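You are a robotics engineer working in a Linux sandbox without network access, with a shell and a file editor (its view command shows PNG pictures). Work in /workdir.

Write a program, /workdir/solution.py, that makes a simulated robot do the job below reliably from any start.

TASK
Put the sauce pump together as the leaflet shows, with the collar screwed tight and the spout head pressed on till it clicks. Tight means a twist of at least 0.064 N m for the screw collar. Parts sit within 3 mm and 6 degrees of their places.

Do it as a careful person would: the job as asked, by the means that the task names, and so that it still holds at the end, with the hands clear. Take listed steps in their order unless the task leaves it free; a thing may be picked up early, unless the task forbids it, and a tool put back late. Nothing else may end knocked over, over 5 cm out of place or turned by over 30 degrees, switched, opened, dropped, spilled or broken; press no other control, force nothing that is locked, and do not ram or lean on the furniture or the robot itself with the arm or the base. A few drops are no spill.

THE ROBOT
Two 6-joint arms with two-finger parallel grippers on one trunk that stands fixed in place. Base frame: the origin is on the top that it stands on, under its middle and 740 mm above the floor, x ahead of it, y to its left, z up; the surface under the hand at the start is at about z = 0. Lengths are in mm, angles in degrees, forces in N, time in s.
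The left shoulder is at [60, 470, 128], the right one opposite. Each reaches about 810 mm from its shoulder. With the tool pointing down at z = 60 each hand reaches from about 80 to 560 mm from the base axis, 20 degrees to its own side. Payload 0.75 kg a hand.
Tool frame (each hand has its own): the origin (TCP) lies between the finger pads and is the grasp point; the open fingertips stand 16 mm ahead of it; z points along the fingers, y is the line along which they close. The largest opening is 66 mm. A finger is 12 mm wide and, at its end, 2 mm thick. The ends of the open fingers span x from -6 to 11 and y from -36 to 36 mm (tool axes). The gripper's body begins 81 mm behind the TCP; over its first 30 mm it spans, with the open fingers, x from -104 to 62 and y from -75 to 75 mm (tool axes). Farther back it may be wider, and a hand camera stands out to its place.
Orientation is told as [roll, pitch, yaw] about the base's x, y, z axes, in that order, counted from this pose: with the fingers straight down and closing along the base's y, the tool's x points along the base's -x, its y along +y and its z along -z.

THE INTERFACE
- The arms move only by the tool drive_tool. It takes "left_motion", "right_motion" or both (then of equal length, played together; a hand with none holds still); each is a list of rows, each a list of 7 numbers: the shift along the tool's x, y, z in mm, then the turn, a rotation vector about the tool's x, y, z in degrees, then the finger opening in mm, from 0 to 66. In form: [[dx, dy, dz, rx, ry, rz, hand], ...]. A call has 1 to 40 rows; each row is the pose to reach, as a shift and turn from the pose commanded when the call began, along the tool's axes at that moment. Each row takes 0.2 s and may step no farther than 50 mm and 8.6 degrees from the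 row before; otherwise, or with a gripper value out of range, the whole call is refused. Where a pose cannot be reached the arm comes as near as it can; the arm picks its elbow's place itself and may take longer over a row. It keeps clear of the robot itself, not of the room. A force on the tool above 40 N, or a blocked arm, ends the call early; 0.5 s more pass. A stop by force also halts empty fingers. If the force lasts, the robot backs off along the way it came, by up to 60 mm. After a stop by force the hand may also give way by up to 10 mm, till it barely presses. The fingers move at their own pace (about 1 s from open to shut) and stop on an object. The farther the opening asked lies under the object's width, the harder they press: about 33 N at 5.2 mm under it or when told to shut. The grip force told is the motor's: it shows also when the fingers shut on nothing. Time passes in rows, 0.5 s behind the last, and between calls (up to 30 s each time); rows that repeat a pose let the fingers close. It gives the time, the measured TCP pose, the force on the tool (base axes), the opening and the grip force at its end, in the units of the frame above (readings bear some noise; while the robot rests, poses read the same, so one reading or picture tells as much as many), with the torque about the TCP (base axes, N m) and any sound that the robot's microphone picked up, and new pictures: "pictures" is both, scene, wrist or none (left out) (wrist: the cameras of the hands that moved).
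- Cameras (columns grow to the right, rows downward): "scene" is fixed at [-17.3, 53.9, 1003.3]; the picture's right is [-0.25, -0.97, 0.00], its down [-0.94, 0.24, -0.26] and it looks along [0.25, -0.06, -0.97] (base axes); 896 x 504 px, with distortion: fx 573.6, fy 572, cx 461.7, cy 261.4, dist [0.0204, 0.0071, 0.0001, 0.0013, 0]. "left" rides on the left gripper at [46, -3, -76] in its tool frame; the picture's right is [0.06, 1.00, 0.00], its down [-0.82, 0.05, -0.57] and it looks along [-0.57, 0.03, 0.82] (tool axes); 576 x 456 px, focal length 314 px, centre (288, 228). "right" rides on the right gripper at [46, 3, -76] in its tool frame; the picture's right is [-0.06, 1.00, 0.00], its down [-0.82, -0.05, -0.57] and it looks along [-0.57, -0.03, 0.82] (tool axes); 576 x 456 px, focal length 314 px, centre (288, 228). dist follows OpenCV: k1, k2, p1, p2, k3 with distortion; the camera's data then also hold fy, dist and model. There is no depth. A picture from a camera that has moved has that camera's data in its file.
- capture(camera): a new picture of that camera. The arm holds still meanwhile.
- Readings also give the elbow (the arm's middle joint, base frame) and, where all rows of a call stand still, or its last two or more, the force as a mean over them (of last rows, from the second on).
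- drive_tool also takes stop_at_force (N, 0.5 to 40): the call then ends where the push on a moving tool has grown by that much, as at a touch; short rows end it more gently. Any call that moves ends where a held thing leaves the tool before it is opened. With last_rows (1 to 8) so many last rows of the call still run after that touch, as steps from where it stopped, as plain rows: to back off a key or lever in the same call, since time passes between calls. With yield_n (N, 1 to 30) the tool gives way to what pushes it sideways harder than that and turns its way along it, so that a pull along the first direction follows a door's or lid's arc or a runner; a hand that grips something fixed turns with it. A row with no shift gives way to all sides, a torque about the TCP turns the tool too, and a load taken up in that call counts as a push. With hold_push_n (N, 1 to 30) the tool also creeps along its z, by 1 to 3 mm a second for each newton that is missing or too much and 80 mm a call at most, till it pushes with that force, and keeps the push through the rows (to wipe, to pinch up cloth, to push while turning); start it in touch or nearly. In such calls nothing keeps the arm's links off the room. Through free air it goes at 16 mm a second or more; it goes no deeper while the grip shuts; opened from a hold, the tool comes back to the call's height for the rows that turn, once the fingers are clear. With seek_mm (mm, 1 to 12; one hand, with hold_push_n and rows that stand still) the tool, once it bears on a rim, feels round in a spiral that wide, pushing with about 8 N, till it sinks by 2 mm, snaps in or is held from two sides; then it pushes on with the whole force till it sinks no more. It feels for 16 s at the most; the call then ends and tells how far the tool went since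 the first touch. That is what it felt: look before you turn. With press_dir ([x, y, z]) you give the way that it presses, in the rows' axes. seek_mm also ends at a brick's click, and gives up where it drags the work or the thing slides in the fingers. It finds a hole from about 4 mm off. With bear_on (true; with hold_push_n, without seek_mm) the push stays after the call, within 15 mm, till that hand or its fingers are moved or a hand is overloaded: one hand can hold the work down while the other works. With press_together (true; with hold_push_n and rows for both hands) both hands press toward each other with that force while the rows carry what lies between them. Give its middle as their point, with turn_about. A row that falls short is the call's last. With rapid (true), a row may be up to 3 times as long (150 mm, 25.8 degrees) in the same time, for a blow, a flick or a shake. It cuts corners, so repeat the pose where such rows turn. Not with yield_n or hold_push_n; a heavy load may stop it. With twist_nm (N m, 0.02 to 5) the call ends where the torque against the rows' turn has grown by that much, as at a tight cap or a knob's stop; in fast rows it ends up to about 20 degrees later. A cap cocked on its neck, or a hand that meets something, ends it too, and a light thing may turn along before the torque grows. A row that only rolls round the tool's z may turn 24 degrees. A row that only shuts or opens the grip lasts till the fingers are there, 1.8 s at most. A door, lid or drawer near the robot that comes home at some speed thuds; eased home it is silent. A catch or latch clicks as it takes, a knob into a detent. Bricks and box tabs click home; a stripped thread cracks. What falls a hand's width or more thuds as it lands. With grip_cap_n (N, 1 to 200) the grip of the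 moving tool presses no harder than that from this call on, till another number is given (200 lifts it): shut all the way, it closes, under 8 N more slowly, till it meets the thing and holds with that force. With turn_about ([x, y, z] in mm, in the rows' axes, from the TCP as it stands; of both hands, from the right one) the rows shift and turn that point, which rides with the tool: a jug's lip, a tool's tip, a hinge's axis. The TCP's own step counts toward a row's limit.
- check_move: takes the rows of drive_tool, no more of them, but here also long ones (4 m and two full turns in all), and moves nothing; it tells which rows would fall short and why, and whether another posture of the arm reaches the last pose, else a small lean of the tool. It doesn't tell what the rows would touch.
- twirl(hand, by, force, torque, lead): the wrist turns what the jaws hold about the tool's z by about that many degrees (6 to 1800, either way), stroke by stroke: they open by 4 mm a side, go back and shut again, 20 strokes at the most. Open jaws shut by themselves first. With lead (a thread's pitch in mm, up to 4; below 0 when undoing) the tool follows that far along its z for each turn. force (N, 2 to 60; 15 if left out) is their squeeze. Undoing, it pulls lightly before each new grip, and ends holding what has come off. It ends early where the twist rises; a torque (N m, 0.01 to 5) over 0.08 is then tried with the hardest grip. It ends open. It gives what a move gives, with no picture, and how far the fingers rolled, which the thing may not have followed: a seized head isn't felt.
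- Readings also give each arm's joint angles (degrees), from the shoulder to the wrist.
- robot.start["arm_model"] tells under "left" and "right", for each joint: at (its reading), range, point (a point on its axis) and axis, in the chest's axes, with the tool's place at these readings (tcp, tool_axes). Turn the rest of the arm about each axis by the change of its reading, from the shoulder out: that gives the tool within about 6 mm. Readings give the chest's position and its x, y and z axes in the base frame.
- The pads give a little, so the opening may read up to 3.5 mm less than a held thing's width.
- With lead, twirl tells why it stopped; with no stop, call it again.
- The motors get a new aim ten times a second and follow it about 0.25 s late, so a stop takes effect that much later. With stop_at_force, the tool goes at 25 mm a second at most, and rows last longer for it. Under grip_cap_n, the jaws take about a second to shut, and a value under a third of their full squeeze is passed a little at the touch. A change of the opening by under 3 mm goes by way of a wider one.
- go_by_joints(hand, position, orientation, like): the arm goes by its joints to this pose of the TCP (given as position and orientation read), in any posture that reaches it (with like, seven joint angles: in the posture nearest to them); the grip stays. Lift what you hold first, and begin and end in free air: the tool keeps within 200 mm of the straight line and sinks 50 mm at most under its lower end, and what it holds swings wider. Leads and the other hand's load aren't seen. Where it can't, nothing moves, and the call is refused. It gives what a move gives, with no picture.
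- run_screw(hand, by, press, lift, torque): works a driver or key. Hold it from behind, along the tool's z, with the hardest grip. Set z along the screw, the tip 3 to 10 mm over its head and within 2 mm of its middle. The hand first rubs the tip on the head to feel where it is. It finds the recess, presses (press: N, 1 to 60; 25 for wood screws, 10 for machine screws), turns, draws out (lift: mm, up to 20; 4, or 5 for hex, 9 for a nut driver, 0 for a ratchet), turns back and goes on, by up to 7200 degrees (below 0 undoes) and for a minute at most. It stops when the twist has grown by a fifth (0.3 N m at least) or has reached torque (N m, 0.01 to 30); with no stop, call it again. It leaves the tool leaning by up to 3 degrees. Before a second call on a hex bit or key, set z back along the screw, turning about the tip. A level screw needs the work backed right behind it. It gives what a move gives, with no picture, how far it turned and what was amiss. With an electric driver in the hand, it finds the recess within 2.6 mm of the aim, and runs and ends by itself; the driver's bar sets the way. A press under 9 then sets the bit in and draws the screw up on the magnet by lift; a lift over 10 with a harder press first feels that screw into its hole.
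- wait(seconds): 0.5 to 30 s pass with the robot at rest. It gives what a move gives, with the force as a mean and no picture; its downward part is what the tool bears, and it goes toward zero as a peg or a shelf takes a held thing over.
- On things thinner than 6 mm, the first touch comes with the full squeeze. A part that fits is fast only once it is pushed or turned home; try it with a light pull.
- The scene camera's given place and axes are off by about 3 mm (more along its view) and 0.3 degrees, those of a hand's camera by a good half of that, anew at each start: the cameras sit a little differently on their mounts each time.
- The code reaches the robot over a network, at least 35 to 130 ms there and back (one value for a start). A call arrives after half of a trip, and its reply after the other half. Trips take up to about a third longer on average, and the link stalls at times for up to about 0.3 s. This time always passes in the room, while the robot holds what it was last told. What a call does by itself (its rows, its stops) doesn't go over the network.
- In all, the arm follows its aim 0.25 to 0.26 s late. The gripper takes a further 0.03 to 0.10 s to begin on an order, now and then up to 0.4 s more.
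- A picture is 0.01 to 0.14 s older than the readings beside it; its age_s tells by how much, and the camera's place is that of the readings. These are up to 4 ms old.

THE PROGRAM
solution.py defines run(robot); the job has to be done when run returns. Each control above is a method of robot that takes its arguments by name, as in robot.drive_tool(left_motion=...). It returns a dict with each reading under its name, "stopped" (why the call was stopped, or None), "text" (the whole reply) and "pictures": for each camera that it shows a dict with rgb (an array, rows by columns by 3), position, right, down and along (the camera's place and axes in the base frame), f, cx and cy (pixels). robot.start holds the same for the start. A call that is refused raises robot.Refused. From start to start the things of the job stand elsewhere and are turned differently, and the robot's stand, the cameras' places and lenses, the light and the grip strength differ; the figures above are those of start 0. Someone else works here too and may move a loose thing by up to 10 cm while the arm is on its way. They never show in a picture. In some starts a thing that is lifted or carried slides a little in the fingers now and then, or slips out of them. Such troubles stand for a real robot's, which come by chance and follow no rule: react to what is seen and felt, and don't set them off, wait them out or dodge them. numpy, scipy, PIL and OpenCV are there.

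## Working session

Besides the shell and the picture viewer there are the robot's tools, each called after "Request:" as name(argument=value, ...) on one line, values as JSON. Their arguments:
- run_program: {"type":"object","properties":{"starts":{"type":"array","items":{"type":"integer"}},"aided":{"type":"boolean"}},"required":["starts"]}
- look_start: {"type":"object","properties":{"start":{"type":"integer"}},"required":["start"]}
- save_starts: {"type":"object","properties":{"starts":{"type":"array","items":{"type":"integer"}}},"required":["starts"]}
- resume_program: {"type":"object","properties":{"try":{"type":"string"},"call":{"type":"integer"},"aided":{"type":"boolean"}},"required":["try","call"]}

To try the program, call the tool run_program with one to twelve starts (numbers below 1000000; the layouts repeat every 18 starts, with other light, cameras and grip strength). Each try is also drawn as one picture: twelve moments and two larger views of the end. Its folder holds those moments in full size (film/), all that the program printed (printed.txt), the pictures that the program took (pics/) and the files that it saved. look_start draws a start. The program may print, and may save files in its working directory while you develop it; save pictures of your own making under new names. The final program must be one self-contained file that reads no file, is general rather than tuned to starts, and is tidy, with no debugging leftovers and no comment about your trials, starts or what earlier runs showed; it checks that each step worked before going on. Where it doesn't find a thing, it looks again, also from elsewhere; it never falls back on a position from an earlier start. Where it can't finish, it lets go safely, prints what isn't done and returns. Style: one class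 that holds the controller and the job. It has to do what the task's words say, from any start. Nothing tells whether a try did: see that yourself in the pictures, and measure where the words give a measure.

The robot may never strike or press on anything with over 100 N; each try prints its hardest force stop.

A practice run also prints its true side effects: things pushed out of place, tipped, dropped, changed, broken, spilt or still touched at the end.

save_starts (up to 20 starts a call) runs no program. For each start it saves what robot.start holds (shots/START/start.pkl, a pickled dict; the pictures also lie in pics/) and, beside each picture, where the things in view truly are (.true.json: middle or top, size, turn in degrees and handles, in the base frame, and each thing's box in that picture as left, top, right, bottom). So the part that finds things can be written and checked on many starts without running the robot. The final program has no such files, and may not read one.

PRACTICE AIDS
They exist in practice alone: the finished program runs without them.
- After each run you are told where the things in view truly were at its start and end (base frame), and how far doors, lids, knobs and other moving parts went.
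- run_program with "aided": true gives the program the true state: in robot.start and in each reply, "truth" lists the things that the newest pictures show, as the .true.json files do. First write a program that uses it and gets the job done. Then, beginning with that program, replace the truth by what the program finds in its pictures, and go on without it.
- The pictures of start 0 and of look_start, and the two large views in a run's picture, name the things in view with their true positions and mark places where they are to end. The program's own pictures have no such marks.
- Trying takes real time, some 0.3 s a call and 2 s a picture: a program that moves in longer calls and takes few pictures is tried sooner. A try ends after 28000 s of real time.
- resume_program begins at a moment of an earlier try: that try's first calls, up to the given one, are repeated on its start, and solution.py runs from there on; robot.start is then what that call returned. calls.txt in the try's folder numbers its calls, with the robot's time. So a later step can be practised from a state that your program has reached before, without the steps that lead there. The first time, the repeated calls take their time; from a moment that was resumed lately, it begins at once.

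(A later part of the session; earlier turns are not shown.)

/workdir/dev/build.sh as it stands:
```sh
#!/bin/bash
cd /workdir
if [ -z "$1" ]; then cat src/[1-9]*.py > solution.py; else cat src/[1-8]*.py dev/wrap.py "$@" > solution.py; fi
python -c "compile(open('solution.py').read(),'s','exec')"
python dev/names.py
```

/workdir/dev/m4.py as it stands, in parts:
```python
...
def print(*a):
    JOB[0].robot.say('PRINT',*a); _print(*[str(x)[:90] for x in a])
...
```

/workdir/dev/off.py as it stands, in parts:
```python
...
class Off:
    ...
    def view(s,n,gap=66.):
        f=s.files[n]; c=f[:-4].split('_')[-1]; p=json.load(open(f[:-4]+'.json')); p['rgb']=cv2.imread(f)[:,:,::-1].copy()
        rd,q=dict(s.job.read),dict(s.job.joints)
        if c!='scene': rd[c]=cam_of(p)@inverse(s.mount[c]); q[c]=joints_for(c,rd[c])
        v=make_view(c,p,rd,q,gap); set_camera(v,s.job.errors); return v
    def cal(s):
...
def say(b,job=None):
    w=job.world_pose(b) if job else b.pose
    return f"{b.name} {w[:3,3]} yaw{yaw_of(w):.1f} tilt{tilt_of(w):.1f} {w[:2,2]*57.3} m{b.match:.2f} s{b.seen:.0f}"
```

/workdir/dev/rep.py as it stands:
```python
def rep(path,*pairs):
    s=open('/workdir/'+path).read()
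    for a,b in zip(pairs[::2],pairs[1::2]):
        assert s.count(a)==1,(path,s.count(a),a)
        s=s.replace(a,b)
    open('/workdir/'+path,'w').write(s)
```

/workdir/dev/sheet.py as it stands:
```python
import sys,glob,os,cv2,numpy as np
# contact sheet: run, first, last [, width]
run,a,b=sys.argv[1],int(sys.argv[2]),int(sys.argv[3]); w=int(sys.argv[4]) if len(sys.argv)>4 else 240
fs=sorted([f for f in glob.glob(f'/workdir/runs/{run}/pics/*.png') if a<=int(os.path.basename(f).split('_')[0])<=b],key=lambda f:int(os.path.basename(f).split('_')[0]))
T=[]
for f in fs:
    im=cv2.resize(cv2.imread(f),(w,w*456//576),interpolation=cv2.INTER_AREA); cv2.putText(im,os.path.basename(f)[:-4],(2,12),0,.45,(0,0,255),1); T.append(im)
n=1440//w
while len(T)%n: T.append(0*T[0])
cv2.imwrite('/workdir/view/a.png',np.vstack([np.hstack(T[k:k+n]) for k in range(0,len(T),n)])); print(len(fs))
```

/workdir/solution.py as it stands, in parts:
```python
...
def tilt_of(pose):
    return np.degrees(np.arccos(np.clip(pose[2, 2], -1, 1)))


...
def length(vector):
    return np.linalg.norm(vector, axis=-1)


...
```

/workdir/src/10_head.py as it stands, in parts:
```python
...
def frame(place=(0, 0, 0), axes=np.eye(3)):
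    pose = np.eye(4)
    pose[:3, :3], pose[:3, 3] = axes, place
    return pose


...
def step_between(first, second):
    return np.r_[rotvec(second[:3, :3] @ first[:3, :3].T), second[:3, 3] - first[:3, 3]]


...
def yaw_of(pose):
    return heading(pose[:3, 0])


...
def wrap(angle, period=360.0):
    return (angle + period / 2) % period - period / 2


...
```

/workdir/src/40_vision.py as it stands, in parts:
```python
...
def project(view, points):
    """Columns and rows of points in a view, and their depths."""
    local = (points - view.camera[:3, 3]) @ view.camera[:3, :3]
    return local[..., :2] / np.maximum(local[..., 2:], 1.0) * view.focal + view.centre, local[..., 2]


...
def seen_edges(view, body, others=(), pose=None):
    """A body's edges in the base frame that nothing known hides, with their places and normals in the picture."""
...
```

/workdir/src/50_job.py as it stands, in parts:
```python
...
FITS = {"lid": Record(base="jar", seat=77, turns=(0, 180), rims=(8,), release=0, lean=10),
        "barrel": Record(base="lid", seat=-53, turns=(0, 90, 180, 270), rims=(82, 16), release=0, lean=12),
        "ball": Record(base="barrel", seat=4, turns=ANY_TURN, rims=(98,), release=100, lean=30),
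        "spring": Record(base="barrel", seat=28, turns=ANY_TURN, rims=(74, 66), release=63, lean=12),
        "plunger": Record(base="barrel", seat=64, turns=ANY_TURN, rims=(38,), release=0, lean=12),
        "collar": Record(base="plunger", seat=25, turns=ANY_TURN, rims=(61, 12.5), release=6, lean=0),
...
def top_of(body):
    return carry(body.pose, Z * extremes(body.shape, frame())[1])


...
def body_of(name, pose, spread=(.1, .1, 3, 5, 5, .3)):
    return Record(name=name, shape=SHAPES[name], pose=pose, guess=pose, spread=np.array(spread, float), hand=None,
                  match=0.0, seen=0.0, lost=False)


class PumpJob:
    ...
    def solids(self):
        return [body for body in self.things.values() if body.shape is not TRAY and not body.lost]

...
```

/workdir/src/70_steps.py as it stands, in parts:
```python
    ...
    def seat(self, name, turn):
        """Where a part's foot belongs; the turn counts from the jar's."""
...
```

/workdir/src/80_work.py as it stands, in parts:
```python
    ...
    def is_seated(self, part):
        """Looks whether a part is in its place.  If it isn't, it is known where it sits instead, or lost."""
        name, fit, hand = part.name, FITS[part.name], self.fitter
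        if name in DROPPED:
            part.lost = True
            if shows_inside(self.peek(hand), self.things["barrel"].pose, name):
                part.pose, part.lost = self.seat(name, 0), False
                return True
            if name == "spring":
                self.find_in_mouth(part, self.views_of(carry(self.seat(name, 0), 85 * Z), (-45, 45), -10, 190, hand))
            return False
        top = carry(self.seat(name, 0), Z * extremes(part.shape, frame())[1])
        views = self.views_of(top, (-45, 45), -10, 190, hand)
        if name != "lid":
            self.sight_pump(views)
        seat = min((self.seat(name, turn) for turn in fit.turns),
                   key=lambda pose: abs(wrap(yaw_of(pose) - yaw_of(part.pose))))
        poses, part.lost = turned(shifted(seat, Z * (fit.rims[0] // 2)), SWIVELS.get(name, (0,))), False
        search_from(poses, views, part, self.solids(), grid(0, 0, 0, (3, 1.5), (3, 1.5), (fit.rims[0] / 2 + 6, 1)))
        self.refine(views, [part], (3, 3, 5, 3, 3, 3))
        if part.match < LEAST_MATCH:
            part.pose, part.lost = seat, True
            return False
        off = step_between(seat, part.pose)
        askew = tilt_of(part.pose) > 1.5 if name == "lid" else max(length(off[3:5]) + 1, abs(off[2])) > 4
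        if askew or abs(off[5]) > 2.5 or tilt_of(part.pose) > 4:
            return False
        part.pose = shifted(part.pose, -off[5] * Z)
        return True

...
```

View /workdir/view/b.png

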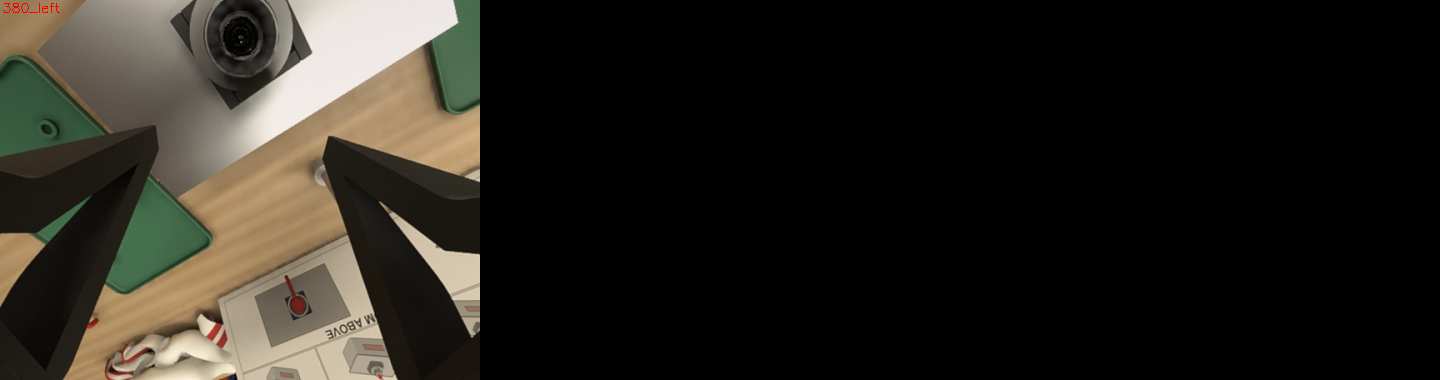

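View /workdir/view/a.png

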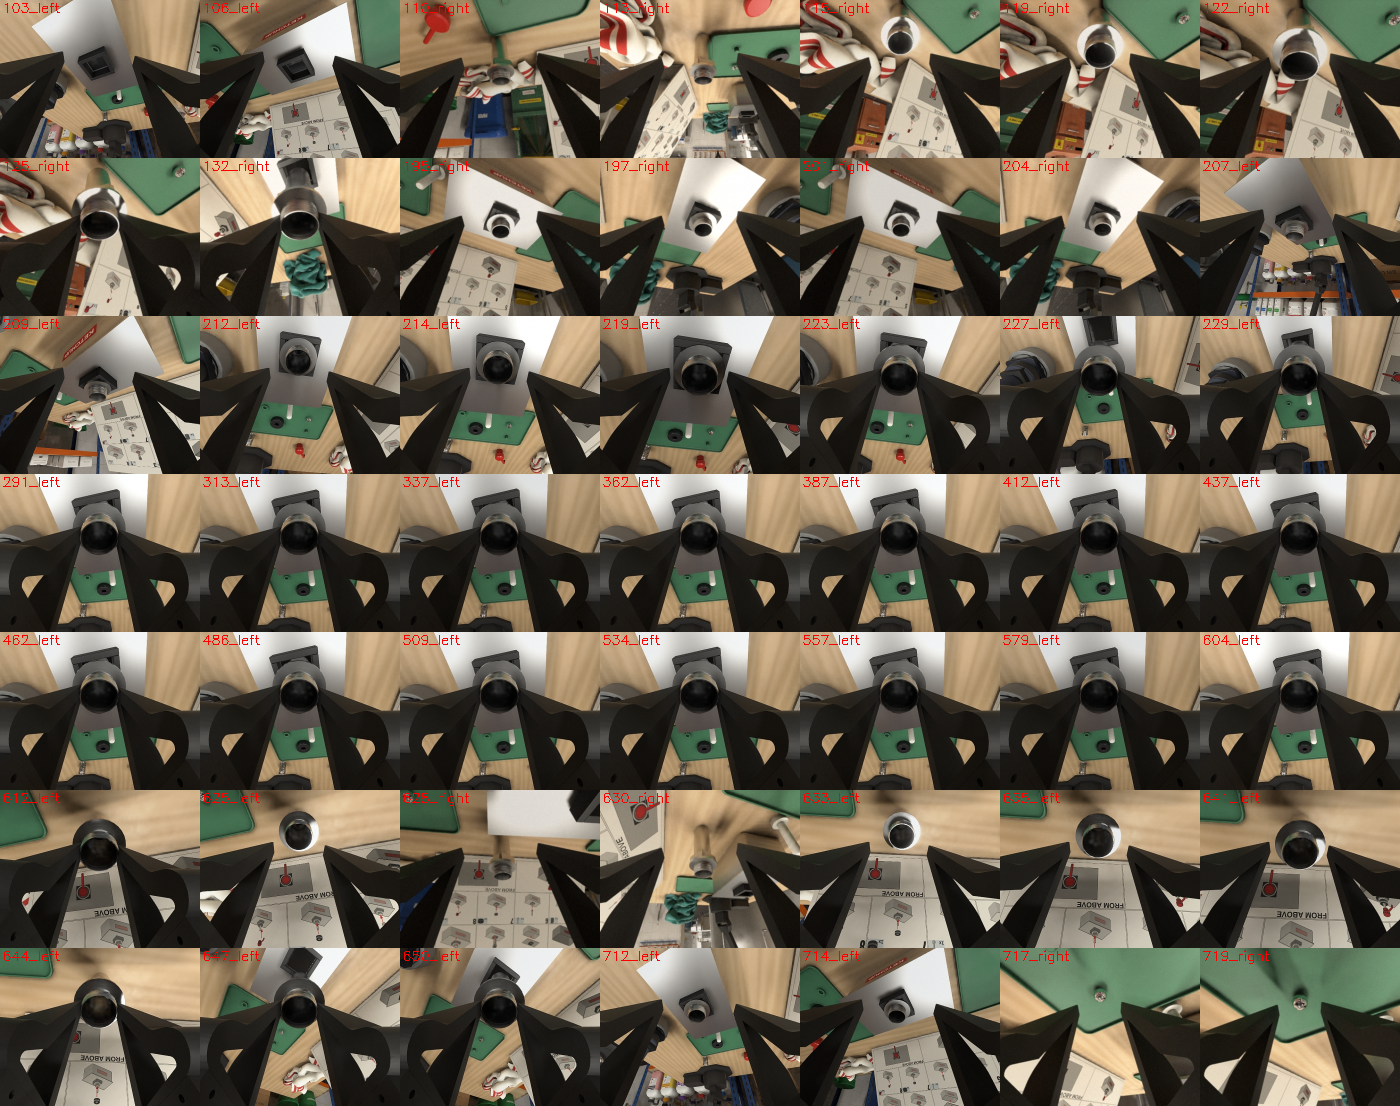

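```bash
cd /workdir; export OMP_NUM_THREADS=1; cat > /tmp/t4.py <<'E'
exec(open('/workdir/dev/off.py').read())
o=Off('034_start119'); job=o.cal()
def seated(name,ns,hand):
    part=job.things[name]; V=[o.view(n) for n in ns]; job.views_of=lambda *a,**k: V; job.fitter=hand
    r=job.is_seated(part); s=min((job.seat(name,t) for t in FITS[name].turns),key=lambda p: abs(wrap(yaw_of(p)-yaw_of(part.pose))))
    print(ns,r,say(part),'off',step_between(s,part.pose),'|',say(job.things['lid'])); return V
job.things['lid'].pose=job.seat('lid',0)
seated('lid',(103,106),'left'); job.built.append('lid')
for ns in ((195,197),(201,204),(712,714)):
    job.things['barrel'].pose=job.seat('barrel',0); job.things['barrel'].lost=False
    V=seated('barrel',ns,'right')
    if ns[0]==195: keep=(V,job.things['barrel'].pose,job.things['lid'].pose)
V,job.things['barrel'].pose,job.things['lid'].pose=keep
T=[]
for v in V:
    im=cv2.resize(v.rgb,None,fx=4,fy=4,interpolation=cv2.INTER_CUBIC); c=project(v,top_of(job.things['barrel'])-15*Z)[0]*4
    raw=cv2.getRectSubPix(im,(420,420),tuple(map(float,c)))
    for b,col in ((job.things['barrel'],(255,0,255)),(job.things['lid'],(0,255,255))):
        rows,pl,n=seen_edges(v,b,job.solids())
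        for u in pl[rows[:,9]>0]: cv2.circle(im,tuple(((u+.5)*4-.5).round().astype(int).tolist()),2,col,-1)
    T.append(np.hstack([raw,cv2.getRectSubPix(im,(420,420),tuple(map(float,c)))]))
cv2.imwrite('/workdir/view/a.png',np.vstack(T)[:,:,::-1])
E
python /tmp/t4.py
```

```text
(103, 106) True lid [192.7  67.   76.8] yaw-87.3 tilt0.3 [ 0.3 -0. ] m0.71 s464 off [ 0.   0.3 -0.  -0.   0.8  0. ] | lid [192.7  67.   76.8] yaw-87.3 tilt0.3 [ 0.3 -0. ] m0.71 s464
(195, 197) False barrel [193.8  62.7  24.4] yaw-87.2 tilt1.7 [0.  1.7] m0.56 s212 off [-1.7  0.   0.   0.2 -3.5  0.5] | lid [193.6  66.3  77. ] yaw-87.2 tilt0.1 [ 0.1 -0. ] m0.64 s382
(201, 204) False barrel [194.   62.9  24.2] yaw-87.2 tilt1.7 [-0.1  1.7] m0.56 s212 off [-1.7 -0.1  0.   0.3 -3.5  0.4] | lid [193.7  66.5  76.8] yaw-87.2 tilt0.0 [ 0. -0.] m0.64 s391
(712, 714) True barrel [191.2  66.2  24.3] yaw-87.3 tilt0.4 [ 0.3 -0.3] m0.68 s212 off [ 0.3  0.3 -0.  -0.9  0.3  0. ] | lid [192.   65.9  77.3] yaw-87.3 tilt0.2 [ 0.2 -0. ] m0.69 s402
```

View /workdir/view/a.png

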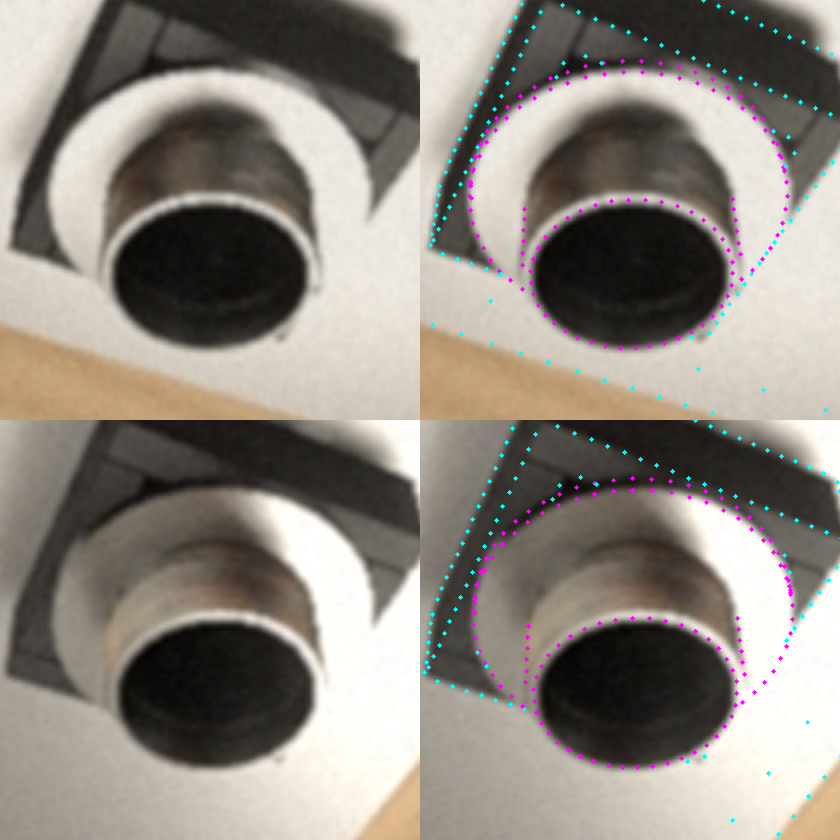

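```bash
cd /workdir; export OMP_NUM_THREADS=1; python dev/sheet.py 034_start112 570 650 240; cp view/a.png view/b.png; python dev/sheet.py 034_start120 540 650 240; python - <<'E'
import cv2,numpy as np
cv2.imwrite('/workdir/view/a.png',np.vstack([cv2.imread('/workdir/view/b.png'),cv2.imread('/workdir/view/a.png')]))
E
grep -h "is_seated \(barrel\|plunger\|collar\|head\)" runs/03[01]*/dev.txt | awk '{print $3}' | sort | uniq -c
```

```text
16
17
     22 barrel
     18 collar
     18 head
     21 plunger
```

View /workdir/view/a.png

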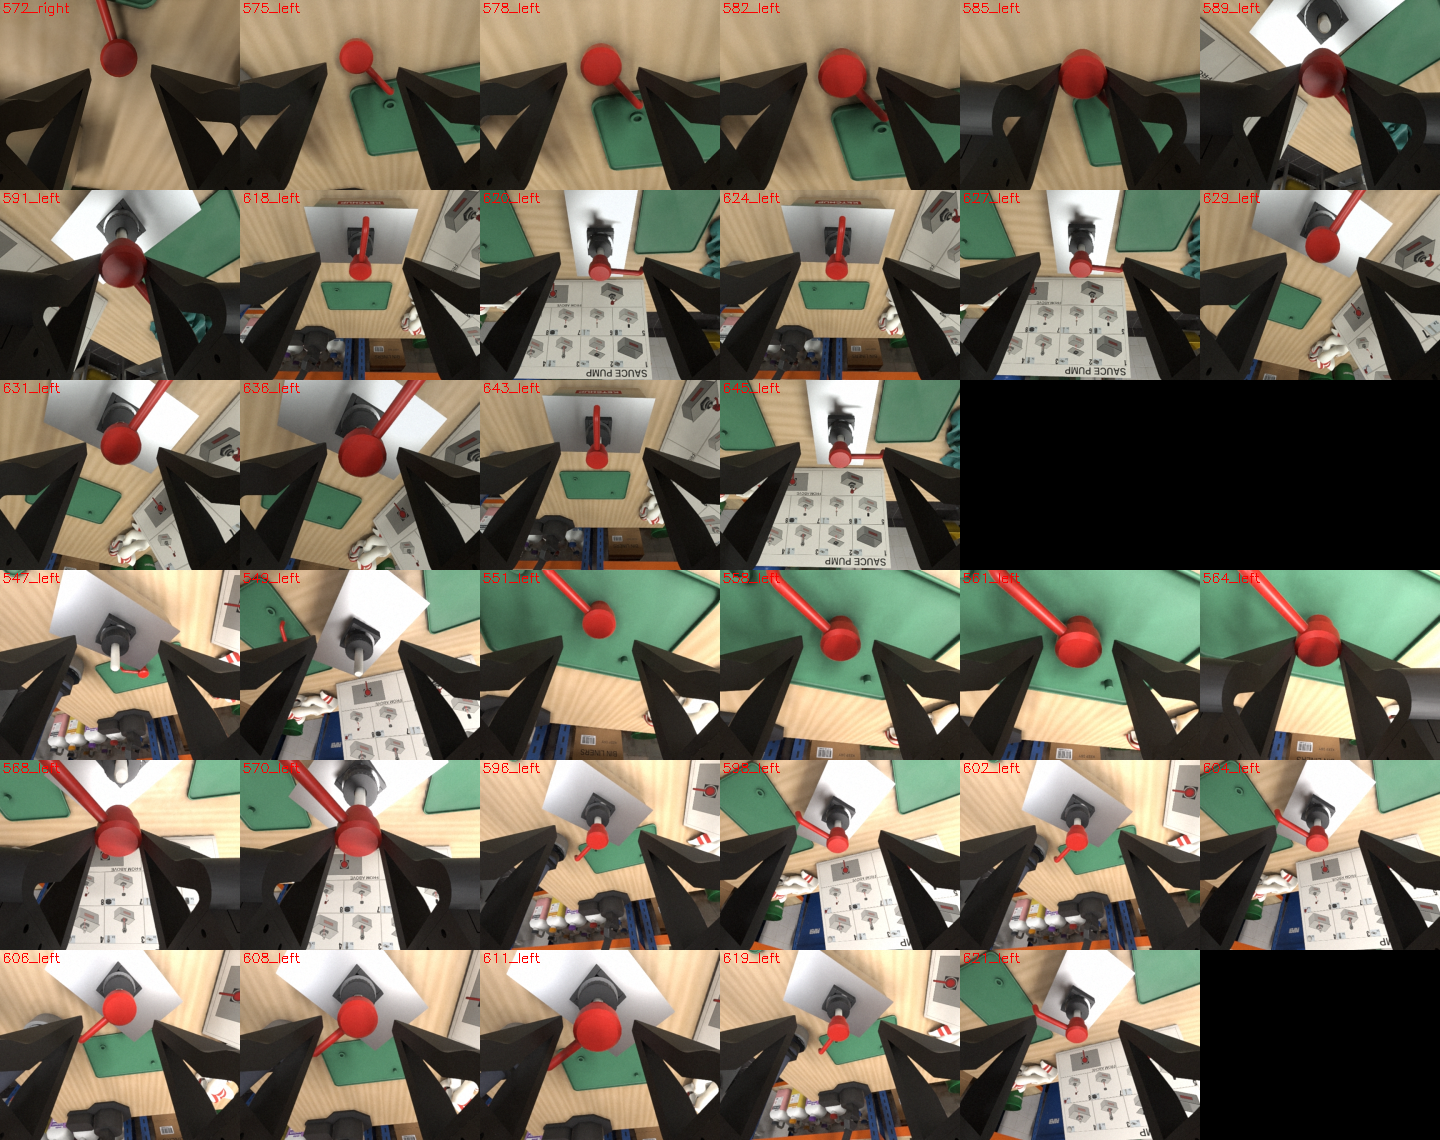

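```bash
cd /workdir; export OMP_NUM_THREADS=1; cat > /tmp/t5.py <<'E'
exec(open('/workdir/dev/off.py').read())
for run,sets in (('034_start112',((618,620),(624,627),(643,645))),('034_start120',((596,598),(602,604),(619,621)))):
    o=Off(run); job=o.cal()
    for n in FITS:
        if n not in job.things: job.things[n]=body_of(n,frame())
        job.things[n].pose=job.seat(n,FITS[n].turns[0]); job.things[n].lost=False
        if n!='head': job.built.append(n)
    for ns in sets:
        part=job.things['head']; V=[o.view(n) for n in ns]; job.views_of=lambda *a,**k: V
        r=job.is_seated(part); print(run,ns,r,say(part),'off',step_between(job.seat('head',-90),part.pose))
E
python /tmp/t5.py; grep -h "is_seated \(barrel\|plunger\)" runs/0[23]*/dev.txt | grep -o "is_seated [a-z]* \|m0\.[0-9]* \|tilt[0-9.]* " | awk '{printf "%s ",$0} /is_seated/{n=0} {n++} n==3{print ""}' | awk '/is_seated/{print $2,$4}' | sort | uniq -c | awk '{printf "%s:%s×%s ",$2,$3,$1}'
```

```text
034_start112 (618, 620) False head [324.  163.3 161.4] yaw83.6 tilt0.8 [ 0.1 -0.8] m0.58 s279 off [ 0.8  0.1 -4.7 -2.6  0.7  1.7]
034_start112 (624, 627) False head [324.3 163.2 161.1] yaw83.6 tilt0.6 [-0.2 -0.6] m0.57 s278 off [ 0.6 -0.2 -4.8 -2.3 -0.   1.4]
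034_start112 (643, 645) True head [323.7 162.1 159.8] yaw89.5 tilt1.8 [-1.6  0.7] m0.56 s276 off [-0.8 -1.6  1.1 -2.8 -0.3  0. ]
034_start120 (596, 598) False head [204.1  96.1 161.2] yaw-147.6 tilt1.4 [-0.4  1.3] m0.58 s284 off [-1.3 -0.4 -5.6  0.5 -0.6  0.8]
034_start120 (602, 604) False head [203.7  96.1 161.3] yaw-147.7 tilt1.3 [-0.2  1.3] m0.58 s285 off [-1.2 -0.2 -5.6  0.6 -0.6  0.5]
034_start120 (619, 621) True head [204.   95.7 160.7] yaw-142.1 tilt1.1 [0.1 1.1] m0.57 s277 off [-1.1  0.1 -0.1  0.5 -0.6  0. ]
barrel:tilt0.2×1 barrel:tilt0.3×2 barrel:tilt0.4×6 barrel:tilt0.5×8 barrel:tilt0.6×6 barrel:tilt0.7×11 barrel:tilt0.8×8 barrel:tilt0.9×6 barrel:tilt1.0×1 barrel:tilt1.1×1 barrel:tilt1.2×1 barrel:tilt1.4×1 plunger:tilt0.1×12 plunger:tilt0.2×18 plunger:tilt0.3×7 plunger:tilt0.4×2 plunger:tilt0.5×1 plunger:tilt0.6×3 plunger:tilt0.9×1 plunger:tilt1.1×1 
```

```bash
cd /workdir; export OMP_NUM_THREADS=1; cat > /tmp/e3.py <<'E'
exec(open('/workdir/dev/rep.py').read())
rep('src/80_work.py','''        askew = tilt_of(part.pose) > 1.5 if name == "lid" else max(length(off[3:5]) + 1, abs(off[2])) > 4
''','''        aside = min(length(off[3:5]), length(top_of(part)[:2] - seat[:2, 3]))  # a hidden foot is measured less well
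        askew = tilt_of(part.pose) > 1.5 if name == "lid" else aside > 3 or abs(off[2]) > 4
''')
E
python /tmp/e3.py; bash dev/build.sh; awk 'length>120' solution.py; python /tmp/t4.py | cut -c1-110; python /tmp/t5.py | cut -c1-60; cp solution.py old/solution_035.py; diff old/solution_033.py solution.py
```

```text
(103, 106) True lid [192.7  67.   76.8] yaw-87.3 tilt0.3 [ 0.3 -0. ] m0.71 s464 off [ 0.   0.3 -0.  -0.   0.8 
(195, 197) True barrel [193.8  62.7  24. ] yaw-87.2 tilt1.7 [0.  1.7] m0.56 s212 off [-1.7  0.   0.   0.2 -3.5
(201, 204) True barrel [194.   62.9  23.8] yaw-87.2 tilt1.7 [-0.1  1.7] m0.56 s212 off [-1.7 -0.1  0.   0.3 -3
(712, 714) True barrel [191.2  66.2  24.3] yaw-87.3 tilt0.4 [ 0.3 -0.3] m0.68 s212 off [ 0.3  0.3 -0.  -0.9  0
034_start112 (618, 620) False head [324.  163.3 161.4] yaw83
034_start112 (624, 627) False head [324.3 163.2 161.1] yaw83
034_start112 (643, 645) True head [323.7 162.1 159.8] yaw89.
034_start120 (596, 598) False head [204.1  96.1 161.2] yaw-1
034_start120 (602, 604) False head [203.7  96.1 161.3] yaw-1
034_start120 (619, 621) True head [204.   95.7 160.7] yaw-14
1825c1825,1826
<         askew = tilt_of(part.pose) > 1.5 if name == "lid" else max(length(off[3:5]) + 1, abs(off[2])) > 4
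---
>         aside = min(length(off[3:5]), length(top_of(part)[:2] - seat[:2, 3]))  # a hidden foot is measured less well
>         askew = tilt_of(part.pose) > 1.5 if name == "lid" else aside > 3 or abs(off[2]) > 4
```

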